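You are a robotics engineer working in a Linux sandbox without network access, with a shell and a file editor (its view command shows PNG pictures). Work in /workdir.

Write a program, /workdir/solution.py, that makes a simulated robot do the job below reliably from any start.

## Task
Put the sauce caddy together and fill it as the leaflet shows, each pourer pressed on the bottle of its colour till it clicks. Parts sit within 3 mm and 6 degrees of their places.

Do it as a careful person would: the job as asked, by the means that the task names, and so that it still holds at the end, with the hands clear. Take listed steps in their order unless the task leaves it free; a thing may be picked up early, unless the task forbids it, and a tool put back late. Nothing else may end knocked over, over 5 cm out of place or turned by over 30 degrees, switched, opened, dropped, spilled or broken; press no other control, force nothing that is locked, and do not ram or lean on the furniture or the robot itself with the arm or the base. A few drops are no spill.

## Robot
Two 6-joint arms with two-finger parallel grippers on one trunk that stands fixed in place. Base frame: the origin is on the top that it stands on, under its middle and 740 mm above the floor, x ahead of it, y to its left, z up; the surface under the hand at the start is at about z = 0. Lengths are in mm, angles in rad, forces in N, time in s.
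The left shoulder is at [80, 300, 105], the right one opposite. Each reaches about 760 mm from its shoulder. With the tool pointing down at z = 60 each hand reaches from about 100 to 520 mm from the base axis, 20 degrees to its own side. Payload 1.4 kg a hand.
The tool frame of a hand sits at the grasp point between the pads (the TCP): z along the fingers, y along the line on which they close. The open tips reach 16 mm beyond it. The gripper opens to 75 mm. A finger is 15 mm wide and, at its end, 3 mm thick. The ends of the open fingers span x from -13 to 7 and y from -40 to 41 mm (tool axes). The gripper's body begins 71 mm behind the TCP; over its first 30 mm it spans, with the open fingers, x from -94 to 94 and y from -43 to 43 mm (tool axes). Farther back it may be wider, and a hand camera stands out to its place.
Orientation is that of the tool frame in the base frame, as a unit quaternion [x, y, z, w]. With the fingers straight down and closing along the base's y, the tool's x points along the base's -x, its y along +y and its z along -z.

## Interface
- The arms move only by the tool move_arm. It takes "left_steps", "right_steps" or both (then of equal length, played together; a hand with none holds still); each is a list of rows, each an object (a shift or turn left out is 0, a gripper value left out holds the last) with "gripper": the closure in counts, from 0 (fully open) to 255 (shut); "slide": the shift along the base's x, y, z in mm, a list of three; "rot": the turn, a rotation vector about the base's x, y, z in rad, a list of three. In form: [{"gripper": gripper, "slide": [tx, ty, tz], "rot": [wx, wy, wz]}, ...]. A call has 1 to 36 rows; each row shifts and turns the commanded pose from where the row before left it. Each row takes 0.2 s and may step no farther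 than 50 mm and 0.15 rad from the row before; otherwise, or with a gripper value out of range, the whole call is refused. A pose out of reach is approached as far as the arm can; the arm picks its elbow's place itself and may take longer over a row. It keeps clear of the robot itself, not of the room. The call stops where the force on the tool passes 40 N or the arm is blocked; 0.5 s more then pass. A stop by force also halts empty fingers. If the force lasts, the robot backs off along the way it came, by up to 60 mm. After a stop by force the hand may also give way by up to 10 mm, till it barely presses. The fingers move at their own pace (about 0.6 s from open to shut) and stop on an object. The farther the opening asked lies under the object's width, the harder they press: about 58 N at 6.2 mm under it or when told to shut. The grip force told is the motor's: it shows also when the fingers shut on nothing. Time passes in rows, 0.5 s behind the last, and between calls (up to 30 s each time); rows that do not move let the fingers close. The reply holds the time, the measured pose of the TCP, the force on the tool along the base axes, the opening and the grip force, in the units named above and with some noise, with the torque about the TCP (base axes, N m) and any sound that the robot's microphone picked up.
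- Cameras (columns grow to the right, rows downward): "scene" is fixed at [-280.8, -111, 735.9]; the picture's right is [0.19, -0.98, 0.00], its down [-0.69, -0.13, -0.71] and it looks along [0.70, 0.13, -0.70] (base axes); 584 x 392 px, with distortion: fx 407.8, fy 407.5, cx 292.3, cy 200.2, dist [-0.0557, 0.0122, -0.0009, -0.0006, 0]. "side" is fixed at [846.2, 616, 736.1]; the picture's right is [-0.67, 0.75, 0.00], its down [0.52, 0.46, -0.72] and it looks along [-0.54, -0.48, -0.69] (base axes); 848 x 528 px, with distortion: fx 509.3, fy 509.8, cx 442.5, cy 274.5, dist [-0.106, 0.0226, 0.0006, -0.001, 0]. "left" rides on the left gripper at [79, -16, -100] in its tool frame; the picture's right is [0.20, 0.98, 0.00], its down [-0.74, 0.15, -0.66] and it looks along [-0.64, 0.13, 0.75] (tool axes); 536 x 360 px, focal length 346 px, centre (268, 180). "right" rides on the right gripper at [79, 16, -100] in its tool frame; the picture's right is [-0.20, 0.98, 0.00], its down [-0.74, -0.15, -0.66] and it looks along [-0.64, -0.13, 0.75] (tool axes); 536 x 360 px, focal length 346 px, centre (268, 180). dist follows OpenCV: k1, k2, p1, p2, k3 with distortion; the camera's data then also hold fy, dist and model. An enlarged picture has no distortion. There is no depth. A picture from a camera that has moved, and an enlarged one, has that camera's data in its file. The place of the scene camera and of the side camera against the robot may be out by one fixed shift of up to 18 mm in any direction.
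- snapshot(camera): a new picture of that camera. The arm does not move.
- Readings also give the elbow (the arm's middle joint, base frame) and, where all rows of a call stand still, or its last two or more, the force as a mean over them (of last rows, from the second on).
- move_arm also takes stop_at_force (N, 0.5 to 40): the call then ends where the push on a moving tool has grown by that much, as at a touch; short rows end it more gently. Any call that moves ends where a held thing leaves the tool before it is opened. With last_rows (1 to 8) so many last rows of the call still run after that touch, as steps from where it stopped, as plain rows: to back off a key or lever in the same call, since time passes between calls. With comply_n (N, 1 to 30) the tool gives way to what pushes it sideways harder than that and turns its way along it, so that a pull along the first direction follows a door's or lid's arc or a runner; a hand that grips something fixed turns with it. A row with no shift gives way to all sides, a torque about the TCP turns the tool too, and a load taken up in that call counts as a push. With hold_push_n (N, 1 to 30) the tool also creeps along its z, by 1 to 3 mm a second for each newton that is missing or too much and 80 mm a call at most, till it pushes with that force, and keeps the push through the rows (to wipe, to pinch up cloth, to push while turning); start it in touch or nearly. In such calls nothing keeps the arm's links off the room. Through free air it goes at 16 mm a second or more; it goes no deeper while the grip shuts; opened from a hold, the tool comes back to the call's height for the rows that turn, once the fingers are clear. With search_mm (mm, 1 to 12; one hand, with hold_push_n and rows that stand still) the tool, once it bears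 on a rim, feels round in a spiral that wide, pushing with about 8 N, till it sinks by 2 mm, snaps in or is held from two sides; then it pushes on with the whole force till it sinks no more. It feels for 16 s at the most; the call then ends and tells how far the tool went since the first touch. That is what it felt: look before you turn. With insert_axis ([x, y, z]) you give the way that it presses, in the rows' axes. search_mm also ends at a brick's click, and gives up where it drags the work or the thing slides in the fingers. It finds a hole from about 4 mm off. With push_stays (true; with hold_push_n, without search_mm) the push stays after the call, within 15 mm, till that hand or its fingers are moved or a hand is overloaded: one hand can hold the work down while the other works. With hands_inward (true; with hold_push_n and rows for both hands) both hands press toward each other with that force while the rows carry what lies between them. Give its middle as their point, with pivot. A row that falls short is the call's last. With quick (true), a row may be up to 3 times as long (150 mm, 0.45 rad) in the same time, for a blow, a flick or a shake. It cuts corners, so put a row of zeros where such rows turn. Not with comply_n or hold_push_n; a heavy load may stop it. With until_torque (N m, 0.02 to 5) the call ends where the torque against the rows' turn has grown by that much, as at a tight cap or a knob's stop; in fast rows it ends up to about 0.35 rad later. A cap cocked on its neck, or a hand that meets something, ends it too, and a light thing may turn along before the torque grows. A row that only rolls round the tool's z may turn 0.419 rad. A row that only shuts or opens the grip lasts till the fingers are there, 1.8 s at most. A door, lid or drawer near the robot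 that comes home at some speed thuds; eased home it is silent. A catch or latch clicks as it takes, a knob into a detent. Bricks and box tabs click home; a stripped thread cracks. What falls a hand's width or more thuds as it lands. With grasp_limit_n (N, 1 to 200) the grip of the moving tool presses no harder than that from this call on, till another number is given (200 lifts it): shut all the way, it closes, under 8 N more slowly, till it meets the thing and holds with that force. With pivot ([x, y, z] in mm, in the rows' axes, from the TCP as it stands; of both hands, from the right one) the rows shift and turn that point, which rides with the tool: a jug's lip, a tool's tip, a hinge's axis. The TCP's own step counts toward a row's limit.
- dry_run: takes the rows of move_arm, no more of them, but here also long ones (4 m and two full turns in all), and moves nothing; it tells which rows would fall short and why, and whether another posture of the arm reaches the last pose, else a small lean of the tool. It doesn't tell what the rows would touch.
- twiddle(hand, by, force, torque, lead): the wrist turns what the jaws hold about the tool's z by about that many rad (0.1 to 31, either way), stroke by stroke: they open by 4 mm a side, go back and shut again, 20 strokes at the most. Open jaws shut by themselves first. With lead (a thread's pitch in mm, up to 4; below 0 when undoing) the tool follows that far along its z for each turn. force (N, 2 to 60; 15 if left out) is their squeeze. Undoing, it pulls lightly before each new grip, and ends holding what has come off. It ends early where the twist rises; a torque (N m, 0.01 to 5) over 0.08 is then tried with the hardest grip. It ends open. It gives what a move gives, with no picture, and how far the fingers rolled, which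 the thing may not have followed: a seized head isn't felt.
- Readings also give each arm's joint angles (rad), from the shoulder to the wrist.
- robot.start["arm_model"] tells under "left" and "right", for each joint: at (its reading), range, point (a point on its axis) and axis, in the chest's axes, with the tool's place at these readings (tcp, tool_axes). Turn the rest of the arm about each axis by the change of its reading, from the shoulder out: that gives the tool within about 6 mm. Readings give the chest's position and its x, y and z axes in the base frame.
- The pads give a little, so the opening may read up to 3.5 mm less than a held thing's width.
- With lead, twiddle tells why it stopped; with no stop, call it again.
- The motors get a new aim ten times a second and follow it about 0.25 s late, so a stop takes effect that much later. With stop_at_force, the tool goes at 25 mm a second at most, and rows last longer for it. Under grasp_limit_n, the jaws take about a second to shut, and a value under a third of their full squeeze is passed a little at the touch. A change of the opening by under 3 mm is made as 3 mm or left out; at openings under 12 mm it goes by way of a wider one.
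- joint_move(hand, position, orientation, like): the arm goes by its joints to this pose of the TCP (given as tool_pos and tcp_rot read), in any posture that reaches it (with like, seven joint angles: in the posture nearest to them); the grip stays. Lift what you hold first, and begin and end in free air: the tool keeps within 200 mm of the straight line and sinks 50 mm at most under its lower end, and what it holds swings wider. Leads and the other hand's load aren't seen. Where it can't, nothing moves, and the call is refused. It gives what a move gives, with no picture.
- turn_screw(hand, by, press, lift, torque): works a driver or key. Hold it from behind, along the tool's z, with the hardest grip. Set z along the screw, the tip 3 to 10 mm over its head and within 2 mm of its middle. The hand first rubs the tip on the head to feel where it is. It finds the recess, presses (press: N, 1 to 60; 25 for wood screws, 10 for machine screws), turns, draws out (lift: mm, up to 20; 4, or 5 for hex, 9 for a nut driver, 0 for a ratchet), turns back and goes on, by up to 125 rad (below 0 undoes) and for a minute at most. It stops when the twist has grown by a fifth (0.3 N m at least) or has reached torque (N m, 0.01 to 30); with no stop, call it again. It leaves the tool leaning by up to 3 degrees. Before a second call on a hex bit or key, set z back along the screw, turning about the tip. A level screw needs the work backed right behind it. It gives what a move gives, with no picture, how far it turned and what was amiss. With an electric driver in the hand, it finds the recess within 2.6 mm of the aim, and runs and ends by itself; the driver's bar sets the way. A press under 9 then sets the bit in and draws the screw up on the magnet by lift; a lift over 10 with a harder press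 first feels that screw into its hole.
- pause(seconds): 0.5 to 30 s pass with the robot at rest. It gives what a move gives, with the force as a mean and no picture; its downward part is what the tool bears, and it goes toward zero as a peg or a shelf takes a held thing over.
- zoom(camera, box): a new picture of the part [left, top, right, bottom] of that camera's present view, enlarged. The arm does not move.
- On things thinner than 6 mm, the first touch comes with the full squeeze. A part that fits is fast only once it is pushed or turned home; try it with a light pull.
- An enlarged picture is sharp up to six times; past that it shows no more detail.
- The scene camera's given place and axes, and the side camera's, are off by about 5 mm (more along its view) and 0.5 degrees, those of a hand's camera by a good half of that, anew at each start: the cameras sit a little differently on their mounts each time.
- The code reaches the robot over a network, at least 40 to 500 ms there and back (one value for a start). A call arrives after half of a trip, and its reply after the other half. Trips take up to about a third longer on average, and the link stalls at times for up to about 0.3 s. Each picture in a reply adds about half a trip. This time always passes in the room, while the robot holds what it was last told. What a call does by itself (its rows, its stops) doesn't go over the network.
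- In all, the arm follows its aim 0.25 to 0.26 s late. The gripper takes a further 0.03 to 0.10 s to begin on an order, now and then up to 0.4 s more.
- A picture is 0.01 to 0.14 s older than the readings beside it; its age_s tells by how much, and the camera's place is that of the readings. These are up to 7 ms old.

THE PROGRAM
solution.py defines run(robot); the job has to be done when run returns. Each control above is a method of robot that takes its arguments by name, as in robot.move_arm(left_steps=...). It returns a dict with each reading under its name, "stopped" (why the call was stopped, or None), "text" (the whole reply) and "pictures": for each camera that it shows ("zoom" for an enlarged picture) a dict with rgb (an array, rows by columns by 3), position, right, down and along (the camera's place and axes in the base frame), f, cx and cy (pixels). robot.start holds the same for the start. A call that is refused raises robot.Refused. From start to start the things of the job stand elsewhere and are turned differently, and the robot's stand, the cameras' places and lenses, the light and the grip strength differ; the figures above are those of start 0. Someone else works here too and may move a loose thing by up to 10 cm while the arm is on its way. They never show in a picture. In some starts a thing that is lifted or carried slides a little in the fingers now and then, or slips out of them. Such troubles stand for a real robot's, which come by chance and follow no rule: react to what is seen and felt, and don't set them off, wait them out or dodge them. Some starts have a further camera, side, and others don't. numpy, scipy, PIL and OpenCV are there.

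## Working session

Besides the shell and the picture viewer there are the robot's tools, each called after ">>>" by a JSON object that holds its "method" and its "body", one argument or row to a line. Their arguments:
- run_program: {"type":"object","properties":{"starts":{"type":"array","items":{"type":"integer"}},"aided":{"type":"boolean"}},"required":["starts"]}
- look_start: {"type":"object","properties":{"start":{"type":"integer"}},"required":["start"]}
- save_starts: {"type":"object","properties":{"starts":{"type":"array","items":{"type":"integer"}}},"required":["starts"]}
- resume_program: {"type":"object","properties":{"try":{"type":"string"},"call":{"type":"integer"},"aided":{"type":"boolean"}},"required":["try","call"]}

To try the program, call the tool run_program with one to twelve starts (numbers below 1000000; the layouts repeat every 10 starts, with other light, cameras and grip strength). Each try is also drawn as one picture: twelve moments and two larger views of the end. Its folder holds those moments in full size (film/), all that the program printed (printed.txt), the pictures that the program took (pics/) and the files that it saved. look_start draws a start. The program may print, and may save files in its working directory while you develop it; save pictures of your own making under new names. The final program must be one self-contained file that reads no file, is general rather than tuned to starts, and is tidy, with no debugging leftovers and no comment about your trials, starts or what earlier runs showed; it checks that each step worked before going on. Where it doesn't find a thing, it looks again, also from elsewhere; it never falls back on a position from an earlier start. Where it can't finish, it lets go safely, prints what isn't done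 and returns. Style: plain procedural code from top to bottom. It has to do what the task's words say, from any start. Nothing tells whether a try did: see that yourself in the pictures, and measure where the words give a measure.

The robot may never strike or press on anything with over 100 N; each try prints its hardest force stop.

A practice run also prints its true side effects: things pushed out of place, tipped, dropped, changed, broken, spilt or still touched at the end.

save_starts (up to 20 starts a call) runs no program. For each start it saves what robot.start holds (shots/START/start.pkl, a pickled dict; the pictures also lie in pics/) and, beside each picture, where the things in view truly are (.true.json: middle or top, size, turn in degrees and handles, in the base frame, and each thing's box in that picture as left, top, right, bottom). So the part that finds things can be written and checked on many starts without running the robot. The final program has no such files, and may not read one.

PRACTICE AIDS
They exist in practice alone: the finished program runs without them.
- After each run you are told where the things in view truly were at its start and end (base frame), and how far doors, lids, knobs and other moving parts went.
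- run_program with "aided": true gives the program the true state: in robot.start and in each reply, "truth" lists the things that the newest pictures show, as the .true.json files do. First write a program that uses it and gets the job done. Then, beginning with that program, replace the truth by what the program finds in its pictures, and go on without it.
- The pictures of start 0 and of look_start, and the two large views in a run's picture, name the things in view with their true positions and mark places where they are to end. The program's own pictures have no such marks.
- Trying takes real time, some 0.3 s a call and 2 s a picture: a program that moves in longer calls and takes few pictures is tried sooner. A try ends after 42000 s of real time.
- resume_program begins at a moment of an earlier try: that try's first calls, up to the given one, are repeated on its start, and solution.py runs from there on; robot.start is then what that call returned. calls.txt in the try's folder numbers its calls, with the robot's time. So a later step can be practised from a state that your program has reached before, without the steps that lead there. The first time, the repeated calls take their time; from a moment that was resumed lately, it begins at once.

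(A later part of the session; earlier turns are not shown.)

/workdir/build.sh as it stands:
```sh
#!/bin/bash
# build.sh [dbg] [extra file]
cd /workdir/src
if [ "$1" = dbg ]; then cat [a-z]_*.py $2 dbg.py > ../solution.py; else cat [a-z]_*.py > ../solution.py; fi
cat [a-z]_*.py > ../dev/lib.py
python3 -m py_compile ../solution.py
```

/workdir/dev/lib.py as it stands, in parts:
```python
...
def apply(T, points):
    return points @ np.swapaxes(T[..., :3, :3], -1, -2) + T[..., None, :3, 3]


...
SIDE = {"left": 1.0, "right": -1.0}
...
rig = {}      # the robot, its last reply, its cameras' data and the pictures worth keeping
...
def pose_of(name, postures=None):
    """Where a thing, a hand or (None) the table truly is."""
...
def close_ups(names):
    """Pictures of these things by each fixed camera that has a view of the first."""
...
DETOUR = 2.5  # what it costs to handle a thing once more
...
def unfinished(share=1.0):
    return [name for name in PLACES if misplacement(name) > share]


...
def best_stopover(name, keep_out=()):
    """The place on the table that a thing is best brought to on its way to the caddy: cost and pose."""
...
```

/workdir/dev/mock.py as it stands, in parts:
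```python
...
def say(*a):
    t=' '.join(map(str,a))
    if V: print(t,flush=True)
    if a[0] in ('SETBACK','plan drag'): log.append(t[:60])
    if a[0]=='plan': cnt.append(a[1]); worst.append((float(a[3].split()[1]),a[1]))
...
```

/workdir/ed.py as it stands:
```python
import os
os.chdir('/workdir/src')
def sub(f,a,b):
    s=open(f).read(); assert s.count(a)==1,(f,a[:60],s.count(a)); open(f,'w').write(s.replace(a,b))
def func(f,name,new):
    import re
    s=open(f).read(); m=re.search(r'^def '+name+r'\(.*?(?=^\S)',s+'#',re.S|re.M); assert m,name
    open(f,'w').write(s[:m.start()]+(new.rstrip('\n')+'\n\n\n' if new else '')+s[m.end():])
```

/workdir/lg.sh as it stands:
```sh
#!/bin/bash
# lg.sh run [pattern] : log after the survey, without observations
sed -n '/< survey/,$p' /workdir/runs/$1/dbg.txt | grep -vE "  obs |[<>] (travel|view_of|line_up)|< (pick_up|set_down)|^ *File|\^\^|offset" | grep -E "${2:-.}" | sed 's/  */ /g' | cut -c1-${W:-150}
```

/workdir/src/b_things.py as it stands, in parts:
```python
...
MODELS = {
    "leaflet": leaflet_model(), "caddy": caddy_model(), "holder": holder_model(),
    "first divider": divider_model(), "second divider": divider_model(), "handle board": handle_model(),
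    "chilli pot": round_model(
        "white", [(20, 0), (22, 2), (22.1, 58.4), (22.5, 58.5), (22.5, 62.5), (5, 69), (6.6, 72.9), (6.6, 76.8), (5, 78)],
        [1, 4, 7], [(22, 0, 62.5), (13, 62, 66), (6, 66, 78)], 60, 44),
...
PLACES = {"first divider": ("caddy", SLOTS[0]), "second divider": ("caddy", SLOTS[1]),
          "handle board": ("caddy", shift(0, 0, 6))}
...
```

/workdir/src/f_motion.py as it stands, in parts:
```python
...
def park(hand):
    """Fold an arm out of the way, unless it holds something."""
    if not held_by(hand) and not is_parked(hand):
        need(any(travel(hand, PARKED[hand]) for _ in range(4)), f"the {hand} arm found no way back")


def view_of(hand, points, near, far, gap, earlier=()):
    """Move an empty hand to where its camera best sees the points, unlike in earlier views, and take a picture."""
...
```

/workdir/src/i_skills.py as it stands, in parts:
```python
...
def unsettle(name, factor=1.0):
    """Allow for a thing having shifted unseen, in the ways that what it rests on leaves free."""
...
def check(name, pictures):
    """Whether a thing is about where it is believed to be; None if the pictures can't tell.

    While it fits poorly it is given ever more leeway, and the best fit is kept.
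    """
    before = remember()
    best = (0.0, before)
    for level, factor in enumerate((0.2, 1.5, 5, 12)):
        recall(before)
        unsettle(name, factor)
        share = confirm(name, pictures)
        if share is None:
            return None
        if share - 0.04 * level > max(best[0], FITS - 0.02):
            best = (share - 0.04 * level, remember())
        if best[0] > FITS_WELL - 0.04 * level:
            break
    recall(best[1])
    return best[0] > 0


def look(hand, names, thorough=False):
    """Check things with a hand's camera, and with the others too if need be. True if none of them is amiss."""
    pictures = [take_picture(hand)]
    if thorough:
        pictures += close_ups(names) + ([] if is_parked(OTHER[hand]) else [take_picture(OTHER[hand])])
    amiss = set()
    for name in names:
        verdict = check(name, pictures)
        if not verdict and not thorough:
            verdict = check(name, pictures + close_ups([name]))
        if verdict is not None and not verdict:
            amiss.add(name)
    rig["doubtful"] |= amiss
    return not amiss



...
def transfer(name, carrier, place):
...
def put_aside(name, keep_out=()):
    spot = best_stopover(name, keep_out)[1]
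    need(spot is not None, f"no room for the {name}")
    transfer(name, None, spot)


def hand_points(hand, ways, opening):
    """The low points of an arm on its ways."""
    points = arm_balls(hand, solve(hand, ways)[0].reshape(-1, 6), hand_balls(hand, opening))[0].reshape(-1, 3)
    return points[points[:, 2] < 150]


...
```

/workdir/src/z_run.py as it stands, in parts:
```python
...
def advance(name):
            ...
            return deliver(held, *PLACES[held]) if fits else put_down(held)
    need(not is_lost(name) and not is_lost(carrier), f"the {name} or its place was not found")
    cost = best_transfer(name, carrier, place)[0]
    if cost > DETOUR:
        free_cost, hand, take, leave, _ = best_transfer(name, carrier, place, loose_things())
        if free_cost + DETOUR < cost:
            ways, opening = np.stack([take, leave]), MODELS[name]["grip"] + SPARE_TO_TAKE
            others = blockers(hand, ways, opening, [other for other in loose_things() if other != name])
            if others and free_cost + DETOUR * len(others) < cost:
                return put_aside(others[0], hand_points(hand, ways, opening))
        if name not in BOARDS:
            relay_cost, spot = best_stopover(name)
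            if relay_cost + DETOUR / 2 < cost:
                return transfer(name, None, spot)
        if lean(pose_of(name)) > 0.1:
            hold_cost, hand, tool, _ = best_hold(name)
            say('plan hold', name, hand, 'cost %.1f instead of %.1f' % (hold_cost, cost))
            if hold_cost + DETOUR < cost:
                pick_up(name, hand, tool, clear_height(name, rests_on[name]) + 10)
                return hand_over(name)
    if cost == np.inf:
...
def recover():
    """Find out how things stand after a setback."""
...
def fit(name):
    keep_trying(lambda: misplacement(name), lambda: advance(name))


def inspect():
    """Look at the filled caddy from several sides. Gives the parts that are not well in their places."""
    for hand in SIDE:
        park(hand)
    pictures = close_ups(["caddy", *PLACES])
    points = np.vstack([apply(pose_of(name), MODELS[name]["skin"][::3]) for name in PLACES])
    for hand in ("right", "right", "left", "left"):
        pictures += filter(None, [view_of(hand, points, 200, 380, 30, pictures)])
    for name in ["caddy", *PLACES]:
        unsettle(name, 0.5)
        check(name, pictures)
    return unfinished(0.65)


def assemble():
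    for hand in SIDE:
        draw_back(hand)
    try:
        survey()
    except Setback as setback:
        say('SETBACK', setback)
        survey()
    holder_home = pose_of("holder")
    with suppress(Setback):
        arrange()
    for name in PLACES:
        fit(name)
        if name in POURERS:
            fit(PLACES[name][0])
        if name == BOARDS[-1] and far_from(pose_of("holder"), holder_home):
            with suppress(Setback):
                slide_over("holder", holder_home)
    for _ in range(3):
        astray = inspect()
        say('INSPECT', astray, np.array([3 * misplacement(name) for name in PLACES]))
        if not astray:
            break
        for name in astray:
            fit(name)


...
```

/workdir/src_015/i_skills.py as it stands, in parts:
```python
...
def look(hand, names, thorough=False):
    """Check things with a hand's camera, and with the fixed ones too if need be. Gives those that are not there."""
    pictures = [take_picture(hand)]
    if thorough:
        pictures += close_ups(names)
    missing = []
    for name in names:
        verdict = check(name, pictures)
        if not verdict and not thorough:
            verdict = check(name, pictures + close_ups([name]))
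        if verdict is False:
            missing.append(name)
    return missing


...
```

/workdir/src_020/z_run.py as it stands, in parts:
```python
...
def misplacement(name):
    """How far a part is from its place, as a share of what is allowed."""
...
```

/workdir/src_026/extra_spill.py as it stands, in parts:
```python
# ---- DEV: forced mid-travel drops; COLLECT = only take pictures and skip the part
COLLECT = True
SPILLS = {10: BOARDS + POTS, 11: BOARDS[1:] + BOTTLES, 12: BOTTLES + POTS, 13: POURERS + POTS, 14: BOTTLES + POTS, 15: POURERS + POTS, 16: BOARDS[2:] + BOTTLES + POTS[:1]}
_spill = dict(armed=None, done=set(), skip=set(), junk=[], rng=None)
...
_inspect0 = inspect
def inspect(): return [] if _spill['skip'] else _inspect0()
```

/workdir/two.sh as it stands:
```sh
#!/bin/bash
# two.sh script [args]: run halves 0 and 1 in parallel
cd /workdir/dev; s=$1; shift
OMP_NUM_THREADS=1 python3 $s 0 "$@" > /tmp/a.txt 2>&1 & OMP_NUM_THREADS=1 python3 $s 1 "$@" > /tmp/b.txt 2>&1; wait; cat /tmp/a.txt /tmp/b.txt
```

```bash
cd /workdir && cat > e_tmp.py <<'EOF'
from ed import *
sub('z_run.py','''            if others and free_cost + DETOUR * len(others) < cost:
                return put_aside(others[0], hand_points(hand, ways, opening))
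''','''            if others and free_cost + DETOUR * len(others) < cost:
                aside_cost, spot = best_stopover(others[0], hand_points(hand, ways, opening))
                if aside_cost < np.inf:
                    return transfer(others[0], None, spot)
''')
func('z_run.py','inspect','''def inspect():
    """Look at the filled caddy from several sides, and search for the parts that are not seen in it."""
    for hand in SIDE:
        park(hand)
    pictures = close_ups(["caddy", *PLACES])
    points = np.vstack([apply(pose_of(name), MODELS[name]["skin"][::3]) for name in PLACES])
    for hand in 3 * ["right"] + 3 * ["left"]:
        pictures += filter(None, [view_of(hand, points, 200, 380, 30, pictures)])
    for name in ["caddy", *PLACES]:
        unsettle(name, 0.5)
        if check(name, pictures) is False:
            rig["doubtful"].add(name)
    if rig["doubtful"]:
        recover()
''')
sub('z_run.py','''    for _ in range(3):
        astray = inspect()
        say('INSPECT', astray, np.array([3 * misplacement(name) for name in PLACES]))
        if not astray:
            break
        for name in astray:
            fit(name)
''','''    for share in (0.5, 0.5, 0.6, 0.6, 0.7, 0.9):
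        with suppress(Setback):
            inspect()
        say('INSPECT', unfinished(share), np.array([3 * misplacement(name) for name in PLACES]))
        if not unfinished(share):
            break
        for name in unfinished(share):
            fit(name)
''')
sub('i_skills.py','''    return best[0] > 0
''','''    return bool(best[0] > 0)
''')
sub('i_skills.py','''        if verdict is not None and not verdict:
''','''        if verdict is False:
''')
sub('extra_spill.py','''def inspect(): return [] if _spill['skip'] else _inspect0()''','''def inspect():
    if not _spill['skip']: _inspect0()''')
EOF
python3 e_tmp.py && ./build.sh dbg && cat dev/t43.py && (time ./two.sh mock.py 0 10) 2>&1 | cut -c1-200
```

```text
import sys,time,os
from off import *
lib.say=lambda *a: None
lib.close_ups=lambda names: []
runs=sorted(glob.glob('/workdir/runs/02[04]_start*'))+sorted(glob.glob('/workdir/runs/017_start*'))
part=int(sys.argv[1]); name=sys.argv[2] if len(sys.argv)>2 else 'chilli pot'
for d in runs[part::2]:
    run=os.path.basename(d); s=int(run.split('start')[1])
    if not os.path.exists(d+'/survey.pkl') or run=='020_start61': continue
    t=open(d+'/dbg.txt').read()
    tt=t[:t.index('> search red bottle')]
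    m=t[t.index('> search chilli'):]; m=m[:m.index('< search')]
    f=int(re.search(r'obs (\d+) ',t[t.index('> calibrate'):]).group(1))
    load(run,f); b,c,ro,ar=pickle.load(open(d+'/survey.pkl','rb')); belief.update(b); covariance[:]=c; rests_on.update(ro)
    pics=[]
    for i in range(200):
        p=pic(d,i)
        if p['state'][0]['red bottle'][2,3]>-100: break
        if p['state'][0]['caddy'][2,3]>-100 and p['state'][0]['holder'][2,3]>-100: pics.append(p)
    T=truth_all(s); true=np.array(T[TN.get(name,name)]['centre'][:2])+pose_of('pepper shaker')[:2,3]-T['pepper shaker']['centre'][:2]
    lose(name); rig['last seen'].clear(); o=[]
    for ps_ in (pics,[p for p in pics if p['camera']!='side']):
        t0=time.time(); C=candidates(name,ps_,np.eye(4)); e=[length(P[:2,3]-true) for P in C]
        k=int(np.argmin(e)) if e and min(e)<15 else -1; st=remember(); t1=time.time()
        r=search(name,ps_,0.62); o.append('n %d rank %d err %.0f t %.0f found %s %.0f'%(len(ps_),k,min(e+[999]),t1-t0,r,length(pose_of(name)[:2,3]-true))); recall(st)
    print(run,' | '.join(o),flush=True)
0 OK cad (515,100,48) (359,177,27) hold (537,388,-157) moves 12 worst 1.2 red bottle cpu 36 []
2 OK cad (334,119,121) (334,119,121) hold (535,435,-153) moves 12 worst 1.2 blue bottle cpu 17 []
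4 OK cad (404,-106,50) (331,-54,88) hold (633,59,176) moves 12 worst 2.7 handle board cpu 32 []
6 OK cad (455,135,41) (332,183,91) hold (525,431,-146) moves 13 worst 2.4 blue bottle cpu 34 []
8 OK cad (293,331,-14) (293,331,-14) hold (605,399,-139) moves 12 worst 3.4 handle board cpu 18 []
1 OK cad (453,-60,30) (363,-106,25) hold (732,-108,166) moves 13 worst 2.2 pepper shaker cpu 44 []
3 OK cad (437,26,-89) (390,-94,-140) hold (701,34,166) moves 13 worst 8.0 first divider cpu 32 []
5 OK cad (428,27,-177) (428,27,-177) hold (662,112,-158) moves 12 worst 2.5 blue pourer cpu 28 []
7 OK cad (401,-17,173) (401,-17,173) hold (717,22,173) moves 12 worst 2.8 blue bottle cpu 22 []
9 OK cad (360,129,-56) (325,114,9) hold (564,-134,172) moves 12 worst 2.2 toothpick pot cpu 33 []

real	2m41.822s
user	4m55.976s
sys	0m2.268s
```

```bash
cd /workdir && sed -i 's/candidates(name,ps_,np.eye(4))/candidates(name,ps_)/' dev/t43.py && (time ./two.sh t43.py) 2>&1 | cut -c1-200
```

```text
020_start45 n 40 rank 0 err 1 t 3 found True 1 | n 31 rank 0 err 1 t 2 found True 1
020_start56 n 40 rank 0 err 4 t 3 found True 3 | n 31 rank 1 err 2 t 1 found True 3
020_start63 n 40 rank 0 err 2 t 2 found True 2 | n 31 rank 0 err 3 t 1 found True 2
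020_start67 n 40 rank 0 err 1 t 2 found True 1 | n 31 rank 0 err 1 t 1 found True 1
024_start56 n 40 rank 0 err 4 t 2 found True 3 | n 31 rank 0 err 3 t 1 found True 3
024_start63 n 40 rank 0 err 1 t 2 found True 1 | n 31 rank 0 err 2 t 1 found True 1
024_start72 n 40 rank 0 err 1 t 2 found True 1 | n 31 rank 0 err 1 t 1 found True 1
024_start78 n 39 rank 0 err 1 t 3 found True 1 | n 30 rank 0 err 1 t 2 found True 1
017_start42 n 40 rank 0 err 1 t 3 found True 1 | n 31 rank 0 err 1 t 1 found True 1
017_start47 n 40 rank 0 err 1 t 2 found True 1 | n 31 rank 0 err 1 t 1 found True 1
017_start51 n 39 rank 0 err 2 t 2 found True 3 | n 30 rank 0 err 3 t 1 found True 3
020_start49 n 40 rank 0 err 3 t 3 found True 4 | n 31 rank 0 err 4 t 2 found True 4
020_start60 n 40 rank 0 err 1 t 2 found True 1 | n 31 rank 0 err 1 t 1 found True 1
020_start62 n 40 rank 0 err 1 t 2 found True 1 | n 31 rank 0 err 2 t 1 found True 1
020_start64 n 40 rank 0 err 1 t 2 found True 0 | n 31 rank 0 err 1 t 1 found True 0
020_start68 n 39 rank 0 err 1 t 2 found True 1 | n 30 rank 0 err 1 t 1 found True 1
024_start61 n 38 rank 0 err 3 t 2 found True 3 | n 30 rank 0 err 3 t 1 found True 2
024_start70 n 30 rank 0 err 8 t 1 found True 3 | n 30 rank 0 err 6 t 1 found True 4
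024_start73 n 31 rank 0 err 2 t 2 found True 1 | n 31 rank 0 err 0 t 1 found True 1
017_start38 n 40 rank 0 err 2 t 2 found True 2 | n 31 rank 0 err 1 t 1 found True 1
017_start49 n 40 rank 0 err 4 t 3 found True 3 | n 31 rank 0 err 5 t 2 found True 4
017_start56 n 40 rank 0 err 3 t 2 found True 3 | n 31 rank 0 err 3 t 1 found True 3

real	1m40.581s
user	3m5.672s
sys	0m3.043s
```

```bash
cd /workdir && cat > e_tmp.py <<'EOF'
from ed import *
import re
s=open('extra_spill.py').read()
s=s.replace('COLLECT = True','COLLECT = False')
s=re.sub(r'SPILLS = .*\n',"""SPILLS = {20: ['second divider', 'red bottle'], 21: ['handle board', 'pepper shaker'], 22: ['yellow bottle', 'chilli pot'], 23: ['blue pourer', 'toothpick pot'],
          24: ['first divider', 'red pourer'], 25: ['blue bottle', 'chilli pot'], 26: ['yellow pourer', 'pepper shaker']}
""",s)
open('extra_spill.py','w').write(s)
EOF
python3 e_tmp.py && ./build.sh dbg extra_spill.py
```

```text
(no output)
```

>>> {"method": "run_program", "body": {
  "starts": [20,21,22,23,24,25,26],
  "aided": true
}}

```text
start 20: the program ran to its end; ended at 1082 s after 875 calls; force stops 0; side effects: none; picture: runs/027_start20/film.png
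truly, at the start (base frame, mm): caddy middle [515.0, 100.0, 23.0], turned 48.0 degrees; divider middle [514.0, 443.0, 25.0], turned -157.0 degrees; divider middle [537.0, 388.0, 25.0], turned -157.0 degrees; handle board middle [560.0, 333.0, 80.0], turned -157.0 degrees; soy bottle middle [426.0, -61.0, 52.0], turned 59.0 degrees; vinegar bottle middle [196.0, -35.0, 52.0], turned 80.0 degrees; oil bottle middle [136.0, -142.0, 52.0], turned -58.0 degrees; chilli pot middle [23.0, 153.0, 39.0], turned -118.0 degrees; pepper shaker middle [165.0, 55.0, 39.0], turned -43.0 degrees; toothpick pot middle [301.0, 27.0, 35.0], turned -32.0 degrees; red pourer middle [290.0, 288.0, 15.0], turned -61.0 degrees; blue pourer middle [153.0, 206.0, 15.0], turned -45.0 degrees; yellow pourer middle [342.0, -16.0, 15.0], turned -40.0 degrees; divider holder middle [537.0, 388.0, 9.0], turned -157.0 degrees; leaflet middle [610.0, -106.0, 133.0], turned -135.0 degrees
truly, at the end (base frame, mm): caddy middle [391.0, 190.0, 23.0], turned 36.0 degrees; divider middle [367.0, 173.0, 26.0], turned 126.0 degrees; divider middle [304.0, 59.0, 3.0], turned -175.0 degrees; handle board middle [391.0, 190.0, 81.0], turned -144.0 degrees; soy bottle middle [326.0, 179.0, 58.0], turned -54.0 degrees; vinegar bottle middle [373.0, 214.0, 58.0], turned 151.0 degrees; oil bottle middle [421.0, 248.0, 58.0], turned 18.0 degrees; chilli pot middle [359.0, 132.0, 45.0], turned -22.0 degrees; pepper shaker middle [408.0, 166.0, 45.0], turned -70.0 degrees; toothpick pot middle [456.0, 200.0, 41.0], turned -6.0 degrees; red pourer middle [326.0, 179.0, 112.0], turned -75.0 degrees; blue pourer middle [373.0, 214.0, 112.0], turned 8.0 degrees; yellow pourer middle [421.0, 248.0, 112.0], turned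 -64.0 degrees
Not done: second divider

start 21: the program ran to its end; ended at 1700 s after 1050 calls; force stops 0; side effects: none; picture: runs/027_start21/film.png
truly, at the start (base frame, mm): caddy middle [453.0, -60.0, 23.0], turned 30.0 degrees; divider middle [747.0, -49.0, 25.0], turned 166.0 degrees; divider middle [732.0, -108.0, 25.0], turned 166.0 degrees; handle board middle [717.0, -166.0, 80.0], turned 166.0 degrees; soy bottle middle [89.0, -8.0, 52.0], turned -177.0 degrees; vinegar bottle middle [249.0, 49.0, 52.0], turned -118.0 degrees; oil bottle middle [201.0, -106.0, 52.0], turned -159.0 degrees; chilli pot middle [273.0, -204.0, 39.0], turned -128.0 degrees; pepper shaker middle [365.0, 96.0, 39.0], turned 12.0 degrees; toothpick pot middle [71.0, -101.0, 35.0], turned -26.0 degrees; red pourer middle [272.0, 159.0, 15.0], turned 152.0 degrees; blue pourer middle [544.0, 77.0, 15.0], turned 118.0 degrees; yellow pourer middle [272.0, -36.0, 15.0], turned 123.0 degrees; leaflet middle [514.0, -360.0, 133.0], turned -178.0 degrees; divider holder middle [732.0, -108.0, 9.0], turned 166.0 degrees
truly, at the end (base frame, mm): caddy middle [370.0, -92.0, 23.0], turned 45.0 degrees; divider middle [349.0, -112.0, 26.0], turned 135.0 degrees; divider middle [390.0, -71.0, 26.0], turned 135.0 degrees; handle board middle [369.0, -92.0, 81.0], turned -135.0 degrees; soy bottle middle [308.0, -114.0, 58.0], turned -32.0 degrees; vinegar bottle middle [348.0, -72.0, 58.0], turned -172.0 degrees; oil bottle middle [389.0, -29.0, 58.0], turned -144.0 degrees; chilli pot middle [349.0, -154.0, 45.0], turned -132.0 degrees; pepper shaker middle [390.0, -111.0, 45.0], turned -89.0 degrees; toothpick pot middle [432.0, -71.0, 41.0],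 turned -80.0 degrees; red pourer middle [308.0, -114.0, 112.0], turned 97.0 degrees; blue pourer middle [348.0, -72.0, 112.0], turned 73.0 degrees; yellow pourer middle [389.0, -29.0, 112.0], turned 98.0 degrees
The caddy is put together and filled.

start 22: the program ran to its end; ended at 1165 s after 930 calls; force stops 0; side effects: none; picture: runs/027_start22/film.png
truly, at the start (base frame, mm): caddy middle [334.0, 119.0, 23.0], turned 121.0 degrees; divider middle [508.0, 488.0, 25.0], turned -153.0 degrees; divider middle [535.0, 435.0, 25.0], turned -153.0 degrees; handle board middle [562.0, 381.0, 80.0], turned -153.0 degrees; soy bottle middle [436.0, 13.0, 52.0], turned 124.0 degrees; vinegar bottle middle [53.0, -70.0, 52.0], turned -40.0 degrees; oil bottle middle [455.0, 277.0, 52.0], turned 172.0 degrees; chilli pot middle [246.0, 28.0, 39.0], turned 139.0 degrees; pepper shaker middle [178.0, -92.0, 39.0], turned 116.0 degrees; toothpick pot middle [255.0, 328.0, 35.0], turned 64.0 degrees; red pourer middle [158.0, -10.0, 15.0], turned -81.0 degrees; blue pourer middle [348.0, 323.0, 15.0], turned 151.0 degrees; yellow pourer middle [351.0, -93.0, 15.0], turned 53.0 degrees; leaflet middle [567.0, -70.0, 133.0], turned -137.0 degrees; divider holder middle [535.0, 435.0, 9.0], turned -153.0 degrees
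truly, at the end (base frame, mm): caddy middle [335.0, 118.0, 23.0], turned 122.0 degrees; divider middle [350.0, 93.0, 26.0], turned -148.0 degrees; divider middle [319.0, 143.0, 26.0], turned -148.0 degrees; handle board middle [335.0, 118.0, 81.0], turned 122.0 degrees; soy bottle middle [340.0, 52.0, 58.0], turned 126.0 degrees; vinegar bottle middle [311.0, 102.0, 58.0], turned -167.0 degrees; oil bottle middle [280.0, 152.0, 58.0], turned -20.0 degrees; chilli pot middle [389.0, 83.0, 45.0], turned -113.0 degrees; pepper shaker middle [360.0, 133.0, 45.0], turned 128.0 degrees; toothpick pot middle [328.0, 184.0, 41.0], turned 57.0 degrees; red pourer middle [340.0, 52.0, 112.0], turned -30.0 degrees; blue pourer middle [311.0, 102.0, 112.0], turned 61.0 degrees; yellow pourer middle [280.0, 152.0, 112.0], turned 84.0 degrees
The caddy is put together and filled.

start 23: the program ran to its end; ended at 1423 s after 935 calls; force stops 0; side effects: none; picture: runs/027_start23/film.png
truly, at the start (base frame, mm): caddy middle [437.0, 26.0, 23.0], turned -89.0 degrees; divider middle [715.0, 93.0, 25.0], turned 166.0 degrees; divider middle [701.0, 34.0, 25.0], turned 166.0 degrees; handle board middle [686.0, -24.0, 80.0], turned 166.0 degrees; soy bottle middle [306.0, -21.0, 52.0], turned 30.0 degrees; vinegar bottle middle [316.0, 73.0, 52.0], turned 111.0 degrees; oil bottle middle [211.0, -113.0, 52.0], turned -89.0 degrees; chilli pot middle [384.0, 201.0, 39.0], turned -35.0 degrees; pepper shaker middle [232.0, 119.0, 39.0], turned -113.0 degrees; toothpick pot middle [21.0, -151.0, 35.0], turned -124.0 degrees; red pourer middle [1.0, 92.0, 15.0], turned -65.0 degrees; blue pourer middle [160.0, 131.0, 15.0], turned 91.0 degrees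; yellow pourer middle [185.0, 4.0, 15.0], turned -152.0 degrees; leaflet middle [354.0, -351.0, 133.0], turned -174.0 degrees; divider holder middle [701.0, 34.0, 9.0], turned 166.0 degrees
truly, at the end (base frame, mm): caddy middle [371.0, -123.0, 23.0], turned -126.0 degrees; divider middle [389.0, -99.0, 26.0], turned 143.0 degrees; divider middle [354.0, -147.0, 26.0], turned 144.0 degrees; handle board middle [371.0, -123.0, 81.0], turned -126.0 degrees; soy bottle middle [429.0, -93.0, 58.0], turned 13.0 degrees; vinegar bottle middle [394.0, -141.0, 58.0], turned 105.0 degrees; oil bottle middle [360.0, -189.0, 58.0], turned -113.0 degrees; chilli pot middle [384.0, -59.0, 45.0], turned -54.0 degrees; pepper shaker middle [348.0, -105.0, 45.0], turned -150.0 degrees; toothpick pot middle [312.0, -152.0, 41.0], turned -126.0 degrees; red pourer middle [429.0, -93.0, 112.0], turned -161.0 degrees; blue pourer middle [394.0, -141.0, 112.0], turned -112.0 degrees; yellow pourer middle [360.0, -189.0, 112.0], turned 152.0 degrees; leaflet middle [354.0, -351.0, 133.0], turned -174.0 degrees
The caddy is put together and filled.

start 24: the program ran to its end; ended at 1451 s after 1179 calls; force stops 0; side effects: none; picture: runs/027_start24/film.png
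truly, at the start (base frame, mm): caddy middle [404.0, -106.0, 23.0], turned 50.0 degrees; divider middle [637.0, 119.0, 25.0], turned 176.0 degrees; divider middle [633.0, 59.0, 25.0], turned 176.0 degrees; handle board middle [629.0, -1.0, 80.0], turned 176.0 degrees; soy bottle middle [28.0, 104.0, 52.0], turned -68.0 degrees; vinegar bottle middle [242.0, -210.0, 52.0], turned -19.0 degrees; oil bottle middle [213.0, -121.0, 52.0], turned -84.0 degrees; chilli pot middle [190.0, 15.0, 39.0], turned 32.0 degrees; pepper shaker middle [46.0, -101.0, 39.0], turned -23.0 degrees; toothpick pot middle [347.0, 115.0, 35.0], turned -76.0 degrees; red pourer middle [258.0, 86.0, 15.0], turned -36.0 degrees; blue pourer middle [179.0, 78.0, 15.0], turned -166.0 degrees; yellow pourer middle [489.0, 119.0, 15.0], turned 116.0 degrees; leaflet middle [521.0, -377.0, 133.0], turned -176.0 degrees; divider holder middle [633.0, 59.0, 9.0], turned 176.0 degrees
truly, at the end (base frame, mm): caddy middle [306.0, -70.0, 23.0], turned 83.0 degrees; divider middle [226.0, 23.0, 20.0], turned -118.0 degrees; divider middle [309.0, -41.0, 26.0], turned 173.0 degrees; handle board middle [306.0, -70.0, 81.0], turned 82.0 degrees; soy bottle middle [269.0, -125.0, 58.0], turned 105.0 degrees; vinegar bottle middle [275.0, -67.0, 58.0], turned -18.0 degrees; oil bottle middle [283.0, -7.0, 58.0], turned -91.0 degrees; chilli pot middle [327.0, -133.0, 45.0], turned -5.0 degrees; pepper shaker middle [333.0, -73.0, 45.0], turned -70.0 degrees; toothpick pot middle [342.0, -15.0, 41.0], turned -93.0 degrees; red pourer middle [269.0, -125.0, 112.0], turned 146.0 degrees; blue pourer middle [275.0, -67.0, 112.0], turned 177.0 degrees; yellow pourer middle [283.0, -7.0, 112.0], turned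 78.0 degrees
Not done: first divider

start 25: the program ran to its end; ended at 1466 s after 1230 calls; force stops 0; side effects: none; picture: runs/027_start25/film.png
truly, at the start (base frame, mm): caddy middle [428.0, 27.0, 23.0], turned -177.0 degrees; divider middle [640.0, 167.0, 25.0], turned -158.0 degrees; divider middle [662.0, 112.0, 25.0], turned -158.0 degrees; handle board middle [685.0, 56.0, 80.0], turned -158.0 degrees; soy bottle middle [289.0, -153.0, 52.0], turned -91.0 degrees; vinegar bottle middle [190.0, -256.0, 52.0], turned 95.0 degrees; oil bottle middle [201.0, -113.0, 52.0], turned 130.0 degrees; chilli pot middle [235.0, 41.0, 39.0], turned -162.0 degrees; pepper shaker middle [88.0, 87.0, 39.0], turned -136.0 degrees; toothpick pot middle [283.0, -57.0, 35.0], turned -60.0 degrees; red pourer middle [316.0, 301.0, 15.0], turned 126.0 degrees; blue pourer middle [410.0, 210.0, 15.0], turned -11.0 degrees; yellow pourer middle [204.0, -50.0, 15.0], turned 98.0 degrees; leaflet middle [567.0, -286.0, 133.0], turned -172.0 degrees; divider holder middle [662.0, 112.0, 9.0], turned -158.0 degrees
truly, at the end (base frame, mm): caddy middle [383.0, 62.0, 23.0], turned 109.0 degrees; divider middle [392.0, 35.0, 26.0], turned -161.0 degrees; divider middle [373.0, 90.0, 26.0], turned -161.0 degrees; handle board middle [383.0, 62.0, 81.0], turned 109.0 degrees; soy bottle middle [375.0, -2.0, 58.0], turned -62.0 degrees; vinegar bottle middle [355.0, 54.0, 58.0], turned 27.0 degrees; oil bottle middle [336.0, 107.0, 58.0], turned 170.0 degrees; chilli pot middle [317.0, -33.0, 22.0], turned -147.0 degrees; pepper shaker middle [410.0, 72.0, 45.0], turned -77.0 degrees; toothpick pot middle [391.0, 127.0, 41.0], turned -87.0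 degrees; red pourer middle [375.0, -2.0, 112.0], turned 65.0 degrees; blue pourer middle [355.0, 54.0, 112.0], turned 138.0 degrees; yellow pourer middle [336.0, 107.0, 112.0], turned 117.0 degrees
Not done: chilli pot

start 26: the program ran to its end; ended at 1918 s after 1297 calls; force stops 0; side effects: sc pepper broken; picture: runs/027_start26/film.png
truly, at the start (base frame, mm): caddy middle [455.0, 135.0, 23.0], turned 41.0 degrees; divider middle [491.0, 481.0, 25.0], turned -146.0 degrees; divider middle [525.0, 431.0, 25.0], turned -146.0 degrees; handle board middle [558.0, 381.0, 80.0], turned -146.0 degrees; soy bottle middle [146.0, 165.0, 52.0], turned -23.0 degrees; vinegar bottle middle [348.0, -230.0, 52.0], turned 59.0 degrees; oil bottle middle [172.0, -4.0, 52.0], turned 85.0 degrees; chilli pot middle [211.0, 58.0, 39.0], turned 53.0 degrees; pepper shaker middle [380.0, 323.0, 39.0], turned 126.0 degrees; toothpick pot middle [455.0, -185.0, 35.0], turned 93.0 degrees; red pourer middle [66.0, 147.0, 15.0], turned -40.0 degrees; blue pourer middle [345.0, 28.0, 15.0], turned -77.0 degrees; yellow pourer middle [420.0, -123.0, 15.0], turned 139.0 degrees; divider holder middle [525.0, 431.0, 9.0], turned -146.0 degrees; leaflet middle [689.0, -2.0, 133.0], turned -143.0 degrees
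truly, at the end (base frame, mm): caddy middle [400.0, 174.0, 23.0], turned -52.0 degrees; divider middle [382.0, 198.0, 26.0], turned -142.0 degrees; divider middle [418.0, 151.0, 26.0], turned -142.0 degrees; handle board middle [400.0, 175.0, 81.0], turned 128.0 degrees; soy bottle middle [387.0, 239.0, 58.0], turned 55.0 degrees; vinegar bottle middle [424.0, 191.0, 58.0], turned 83.0 degrees; oil bottle middle [461.0, 146.0, 58.0], turned 143.0 degrees; chilli pot middle [341.0, 204.0, 45.0], turned 91.0 degrees; pepper shaker middle [10673.0, 9498.0, -60772.0], turned 57.0 degrees; toothpick pot middle [413.0, 111.0, 41.0], turned -165.0 degrees; red pourer middle [387.0, 239.0, 112.0], turned 96.0 degrees; blue pourer middle [424.0, 191.0, 112.0], turned -50.0 degrees; yellow pourer middle [461.0, 146.0, 112.0], turned 85.0 degrees
Not done: pepper shaker
```

```bash
cd /workdir && for s in 20 24 25 26; do echo == $s; ./lg.sh 027_start$s 'SETBACK|JUMP|SCORE|INSPECT|guess|DROP|plan h|RESTS|FAILED|SKIP|Error' | sed "s/'size.*'yaw'/yaw/; s/{'name': //" | awk '{k=$2 $3 $4 $5 $6 $7; if (k!=p) print; p=k}' | head -40; done
```

```text
== 20
 258 JUMP second divider [ 27. 37.7 -125.3] on left at [473.0, 388.0, 15.0] tilt 70
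 258 DROP second divider from [447.2 357.9 119.6] row 13 of 33
 258 SETBACK the second divider slipped out
 258 RESTS second divider 'divider', 'centre': [473.0, 388.0, 15.0], yaw: 172.0, 'tilt': 70, 'foot_top_z': [0.0
 280 guess second divider holder lean 70 [475. 412.1 8.7] 0.8156130889806544
 280 plan hold second divider left cost 7.0 instead of inf
 284 JUMP second divider [-27.5 -35.5 123.9] on holder at [473.0, 388.0, 15.0] tilt 70
 298 plan handover second divider left cost 5.8 tilts 90 5 [298.2 62.9 258.4] [25.1]
 329 SETBACK the second divider can't be set down as it is held
 329 FAILED second divider the second divider can't be set down as it is held
 387 JUMP toothpick pot [ 8. -8. 0.] on None at [309.0, 19.0, 35.0] tilt 0
 388 JUMP second divider [ 19. 14. -49.] on None at [307.0, 63.0, 3.0] tilt 90
 390 JUMP blue bottle [-11. -13. 3.] on None at [182.0, -48.0, 55.0] tilt 16
 394 JUMP blue bottle [ 9. 13. -3.] on None at [191.0, -35.0, 52.0] tilt 0
 394 SKIP second divider {'centre': [307.0, 63.0, 3.0], 'yaw': 175.0, 'tilt': 90}
 394 plan handle board left cost 0.8 tilt 20 [-37. 0. 95.]
 477 JUMP red bottle [-103.2 -45.9 -103.3] on left at [205.0, 106.0, 22.0] tilt 90
 477 DROP red bottle from [313.7 153.5 74.1] row 19 of 34
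 477 SETBACK the red bottle slipped out
 477 RESTS red bottle 'soy bottle', 'centre': [205.0, 106.0, 22.0], yaw: 69.0, 'tilt': 90, 'foot_top_z': [-5.0
 493 JUMP toothpick pot [-8.1 9.7 -0.1] on None at [309.0, 17.0, 35.0] tilt 0
 507 guess red bottle caddy lean 0 [323.8 184.8 6. ] 0.0
 507 guess red bottle None lean 90 [250.8 91.2 22.1] 0.821018525813173
 513 JUMP red bottle [106.6 44.5 103.8] on None at [205.0, 106.0, 22.0] tilt 90
 578 plan hold red bottle right cost 1.8 instead of 3.3
 650 JUMP blue bottle [-20.5 -22.1 -46.3] on left at [195.0, -33.0, 52.0] tilt 0
 651 SETBACK the blue bottle slipped out
 682 guess blue bottle None lean 0 [191.4 -29.5 -0.5] 0.822889740052413
 691 JUMP blue bottle [21.3 21.9 46.9] on None at [195.0, -33.0, 52.0] tilt 0
1078 INSPECT ['second divider'] [0.1 inf 0.2 0.9 0.9 0.3 0. 0. 0. 1.3 0.7 1. ]
1082 SCORE fir 0.4 han 0.0 red 0.2 blu 0.7 yel 0.7 red 0.5 blu 0.8 yel 0.8 chi 1.7 pep 0.4 too 0.8
== 24
 299 JUMP first divider [ 73.2 19.2 -131.9] on left at [548.0, 68.0, 6.0] tilt 86
 299 DROP first divider from [487.1 49.4 117.3] row 13 of 29
 299 SETBACK the first divider slipped out
 299 RESTS first divider 'divider', 'centre': [548.0, 68.0, 6.0], yaw: -74.0, 'tilt': 86, 'foot_top_z': [0.0, 1
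 327 guess first divider None lean 86 [538.2 64.6 4.3] 0.7493007978478534
 327 plan hold first divider left cost 5.2 instead of inf
 336 JUMP first divider [-72.1 -20.9 131.6] on None at [548.0, 68.0, 6.0] tilt 86
 351 JUMP first divider [-10. -1. 0.] on None at [538.0, 67.0, 6.0] tilt 89
 352 JUMP first divider [-10. -3. -3.] on None at [528.0, 64.0, 3.0] tilt 90
 352 JUMP yellow pourer [-6. 2. 0.] on None at [479.0, 122.0, 15.0] tilt 0
 354 SETBACK the fingers missed the first divider
 358 plan hold first divider left cost 2.4 instead of inf
 367 JUMP first divider [19.5 3.8 2.6] on None at [528.0, 64.0, 3.0] tilt 90
 367 JUMP yellow pourer [ 9.3 -3.3 -0.1] on None at [479.0, 122.0, 15.0] tilt 0
 383 JUMP first divider [-5. -3. 0.] on None at [520.0, 60.0, 3.0] tilt 90
 385 SETBACK the fingers missed the first divider
 390 plan hold first divider left cost 2.6 instead of inf
 398 JUMP first divider [ 8. 3.7 -0.2] on None at [520.0, 60.0, 3.0] tilt 90
 412 JUMP first divider [-6. -3. 0.] on None at [514.0, 57.0, 3.0] tilt 90
 415 SETBACK the fingers missed the first divider
 420 plan hold first divider left cost 2.4 instead of inf
 428 JUMP first divider [ 5.3 1.6 -0.3] on None at [514.0, 57.0, 3.0] tilt 90
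 444 SETBACK the fingers missed the first divider
 449 plan hold first divider left cost 2.6 instead of inf
 457 JUMP first divider [ 4.4 2.7 -0.4] on None at [510.0, 54.0, 3.0] tilt 90
 466 JUMP first divider [-7. -4. 0.] on None at [503.0, 50.0, 3.0] tilt 90
 469 SETBACK the fingers missed the first divider
 475 plan hold first divider left cost 3.9 instead of inf
 483 JUMP first divider [ 8.9 6.1 -0.4] on None at [500.0, 48.0, 3.0] tilt 90
 497 JUMP first divider [-4. -6. 0.] on None at [496.0, 42.0, 3.0] tilt 90
 500 SETBACK the fingers missed the first divider
 506 plan hold first divider left cost 3.8 instead of inf
 514 JUMP first divider [ 5.7 6.8 -0. ] on None at [495.0, 41.0, 3.0] tilt 90
 531 SETBACK the fingers missed the first divider
 538 plan hold first divider left cost 2.8 instead of inf
 558 JUMP first divider [-5. -8. 0.] on None at [490.0, 33.0, 3.0] tilt 90
 561 SETBACK the fingers missed the first divider
 566 plan hold first divider left cost 5.0 instead of inf
 574 JUMP first divider [5.5 7.9 0.3] on None at [490.0, 33.0, 3.0] tilt 90
 584 JUMP first divider [ 8. 10. 0.] on None at [497.0, 43.0, 3.0] tilt 90
== 25
 379 plan handle board left cost 2.4 tilt 45 [-37. 0. 80.]
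 506 JUMP blue bottle [ 53.1 25.6 -108.3] on right at [321.0, -147.0, 22.0] tilt 90
 506 DROP blue bottle from [ 268.9 -172. 79. ] row 10 of 34
 506 SETBACK the blue bottle slipped out
 506 RESTS blue bottle 'vinegar bottle', 'centre': [321.0, -147.0, 22.0], yaw: 126.0, 'tilt': 90, 'foot_top_z'
 540 guess blue bottle None lean 90 [ 274.9 -180.2 22.3] 0.7385196418960054
 540 plan hold blue bottle right cost 2.1 instead of inf
 550 JUMP blue bottle [-53.2 -25.5 108.6] on None at [321.0, -147.0, 22.0] tilt 90
 561 plan handover blue bottle right cost 1.9 tilts 105 0 [397.5 -17.9 278.9] [19.]
1209 JUMP chilli pot [ -1.8 -40.4 -150.6] on left at [317.0, -33.0, 22.0] tilt 89
1209 JUMP toothpick pot [-1. -6. 0.] on None at [282.0, -63.0, 35.0] tilt 0
1209 DROP chilli pot from [321.9 -1.7 136.2] row 7 of 40
1209 SETBACK the chilli pot slipped out
1209 RESTS chilli pot 'chilli pot', 'centre': [317.0, -33.0, 22.0], yaw: -147.0, 'tilt': 89, 'foot_top_z': [-5.
1225 JUMP toothpick pot [ 0.7 5.3 -0.1] on None at [282.0, -63.0, 35.0] tilt 0
1239 guess chilli pot None lean 94 [328.8 -56.5 19.4] 0.7164797461066328
1239 plan hold chilli pot None cost inf instead of inf
1239 SETBACK the chilli pot is out of reach
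1252 JUMP chilli pot [ 6.6 29.2 157.2] on None at [317.0, -33.0, 22.0] tilt 89
1255 plan hold chilli pot None cost inf instead of inf
1255 SETBACK the chilli pot is out of reach
1255 plan hold chilli pot None cost inf instead of inf
1255 SETBACK the chilli pot is out of reach
1255 plan hold chilli pot None cost inf instead of inf
1255 SETBACK the chilli pot is out of reach
1255 plan hold chilli pot None cost inf instead of inf
1255 SETBACK the chilli pot is out of reach
1255 plan hold chilli pot None cost inf instead of inf
1255 SETBACK the chilli pot is out of reach
1255 plan hold chilli pot None cost inf instead of inf
1255 SETBACK the chilli pot is out of reach
1255 plan hold chilli pot None cost inf instead of inf
1255 SETBACK the chilli pot is out of reach
1255 plan hold chilli pot None cost inf instead of inf
1255 SETBACK the chilli pot is out of reach
1255 plan hold chilli pot None cost inf instead of inf
1255 SETBACK the chilli pot is out of reach
1255 plan hold chilli pot None cost inf instead of inf
1255 SETBACK the chilli pot is out of reach
1255 FAILED chilli pot the chilli pot is out of reach
== 26
 314 plan handle board left cost 0.7 tilt 20 [-37. 0. 95.]
 580 SETBACK the fingers missed the red pourer
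 729 JUMP red bottle [1. 4. 4.] on caddy at [389.0, 243.0, 61.0] tilt 1
 730 JUMP red bottle [-0.8 -2.1 -4.6] on left at [385.0, 244.0, 58.0] tilt 1
 853 JUMP yellow pourer [ 22.1 -70.5 -151.9] on left at [504.0, 39.0, 12.0] tilt 128
 853 DROP yellow pourer from [475.4 111.7 150.5] row 18 of 31
 853 SETBACK the yellow pourer slipped out
 853 RESTS yellow pourer 'yellow pourer', 'centre': [497.0, 43.0, 12.0], yaw: 122.0, 'tilt': 128, 'foot_top_z':
 882 guess yellow pourer yellow bottle lean 0 [441.2 153.1 97.7] 0.5408275975504517
 882 guess yellow pourer None lean 141 [477. 55. 18.] 0.6212784834412745
 882 guess yellow pourer None lean 138 [471.4 57.1 24.3] 0.7202806952658873
 882 plan hold yellow pourer right cost 4.1 instead of inf
 892 JUMP yellow pourer [-19.3 71.9 152.2] on None at [493.0, 53.0, 12.0] tilt 128
 909 plan handover yellow pourer right cost 4.0 tilts 135 20 [374.5 14.3 305.6] [9.9]
 958 JUMP yellow pourer [-3.7 3.3 4.8] on left at [455.0, 150.0, 132.0] tilt 2
1142 JUMP pepper shaker [ 62.3 340.4 -108.7] on left at [359.0, 596.0, 22.0] tilt 90
1142 DROP pepper shaker from [293. 261.6 91.9] row 21 of 55
1142 SETBACK the pepper shaker slipped out
1142 RESTS pepper shaker 'pepper shaker', 'centre': [361.0, 656.0, 22.0], yaw: 88.0, 'tilt': 90, 'foot_top_z': 
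1180 guess pepper shaker None lean 103 [ 9.5 211.7 80.2] 0.0
1180 guess pepper shaker None lean 130 [ -5.6 212. 80.3] 0.0
1180 guess pepper shaker None lean 164 [ 11.5 222.5 110.6] 0.0
1180 guess pepper shaker None lean 127 [ 6.3 212.1 84.3] 0.0
1180 guess pepper shaker None lean 114 [ 20.3 205.8 92.1] 0.0
1180 guess pepper shaker None lean 0 [ 11.8 -351.1 0. ] 0.0
1225 guess pepper shaker None lean 126 [ 94.4 233.2 148.3] 0.6431721262969767
1225 guess pepper shaker None lean 130 [ 92.9 230.8 150.7] 0.5598746151554761
1225 guess pepper shaker None lean 107 [ 97.2 226.4 129.3] 0.6607310672512194
1225 guess pepper shaker None lean 123 [ 97.4 227.3 143.5] 0.5885916148611864
1225 guess pepper shaker None lean 119 [103. 227.5 148.6] 0.5984737432040701
1225 guess pepper shaker None lean 0 [ 11.6 -353.4 0. ] 0.0
1266 guess pepper shaker None lean 128 [ 96.8 232. 141.4] 0.5458068833016146
1266 guess pepper shaker None lean 119 [ 92.6 236.7 140.5] 0.6317754928537499
1266 guess pepper shaker None lean 114 [ 99.4 221.7 130.9] 0.6392085499710168
1266 guess pepper shaker None lean 119 [104.5 228.8 151.5] 0.6021719566437943
1266 guess pepper shaker None lean 113 [ 97.6 231.7 142.7] 0.6399781590546498
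1266 guess pepper shaker None lean 0 [ 11.6 -351.5 0. ] 0.0
1310 guess pepper shaker None lean 81 [ 42.4 210.4 18. ] 0.5959328716327377
1310 guess pepper shaker None lean 80 [ 40.7 212.3 21.2] 0.5688114916626161
1310 guess pepper shaker None lean 40 [ 50.6 226.8 16.5] 0.0
```

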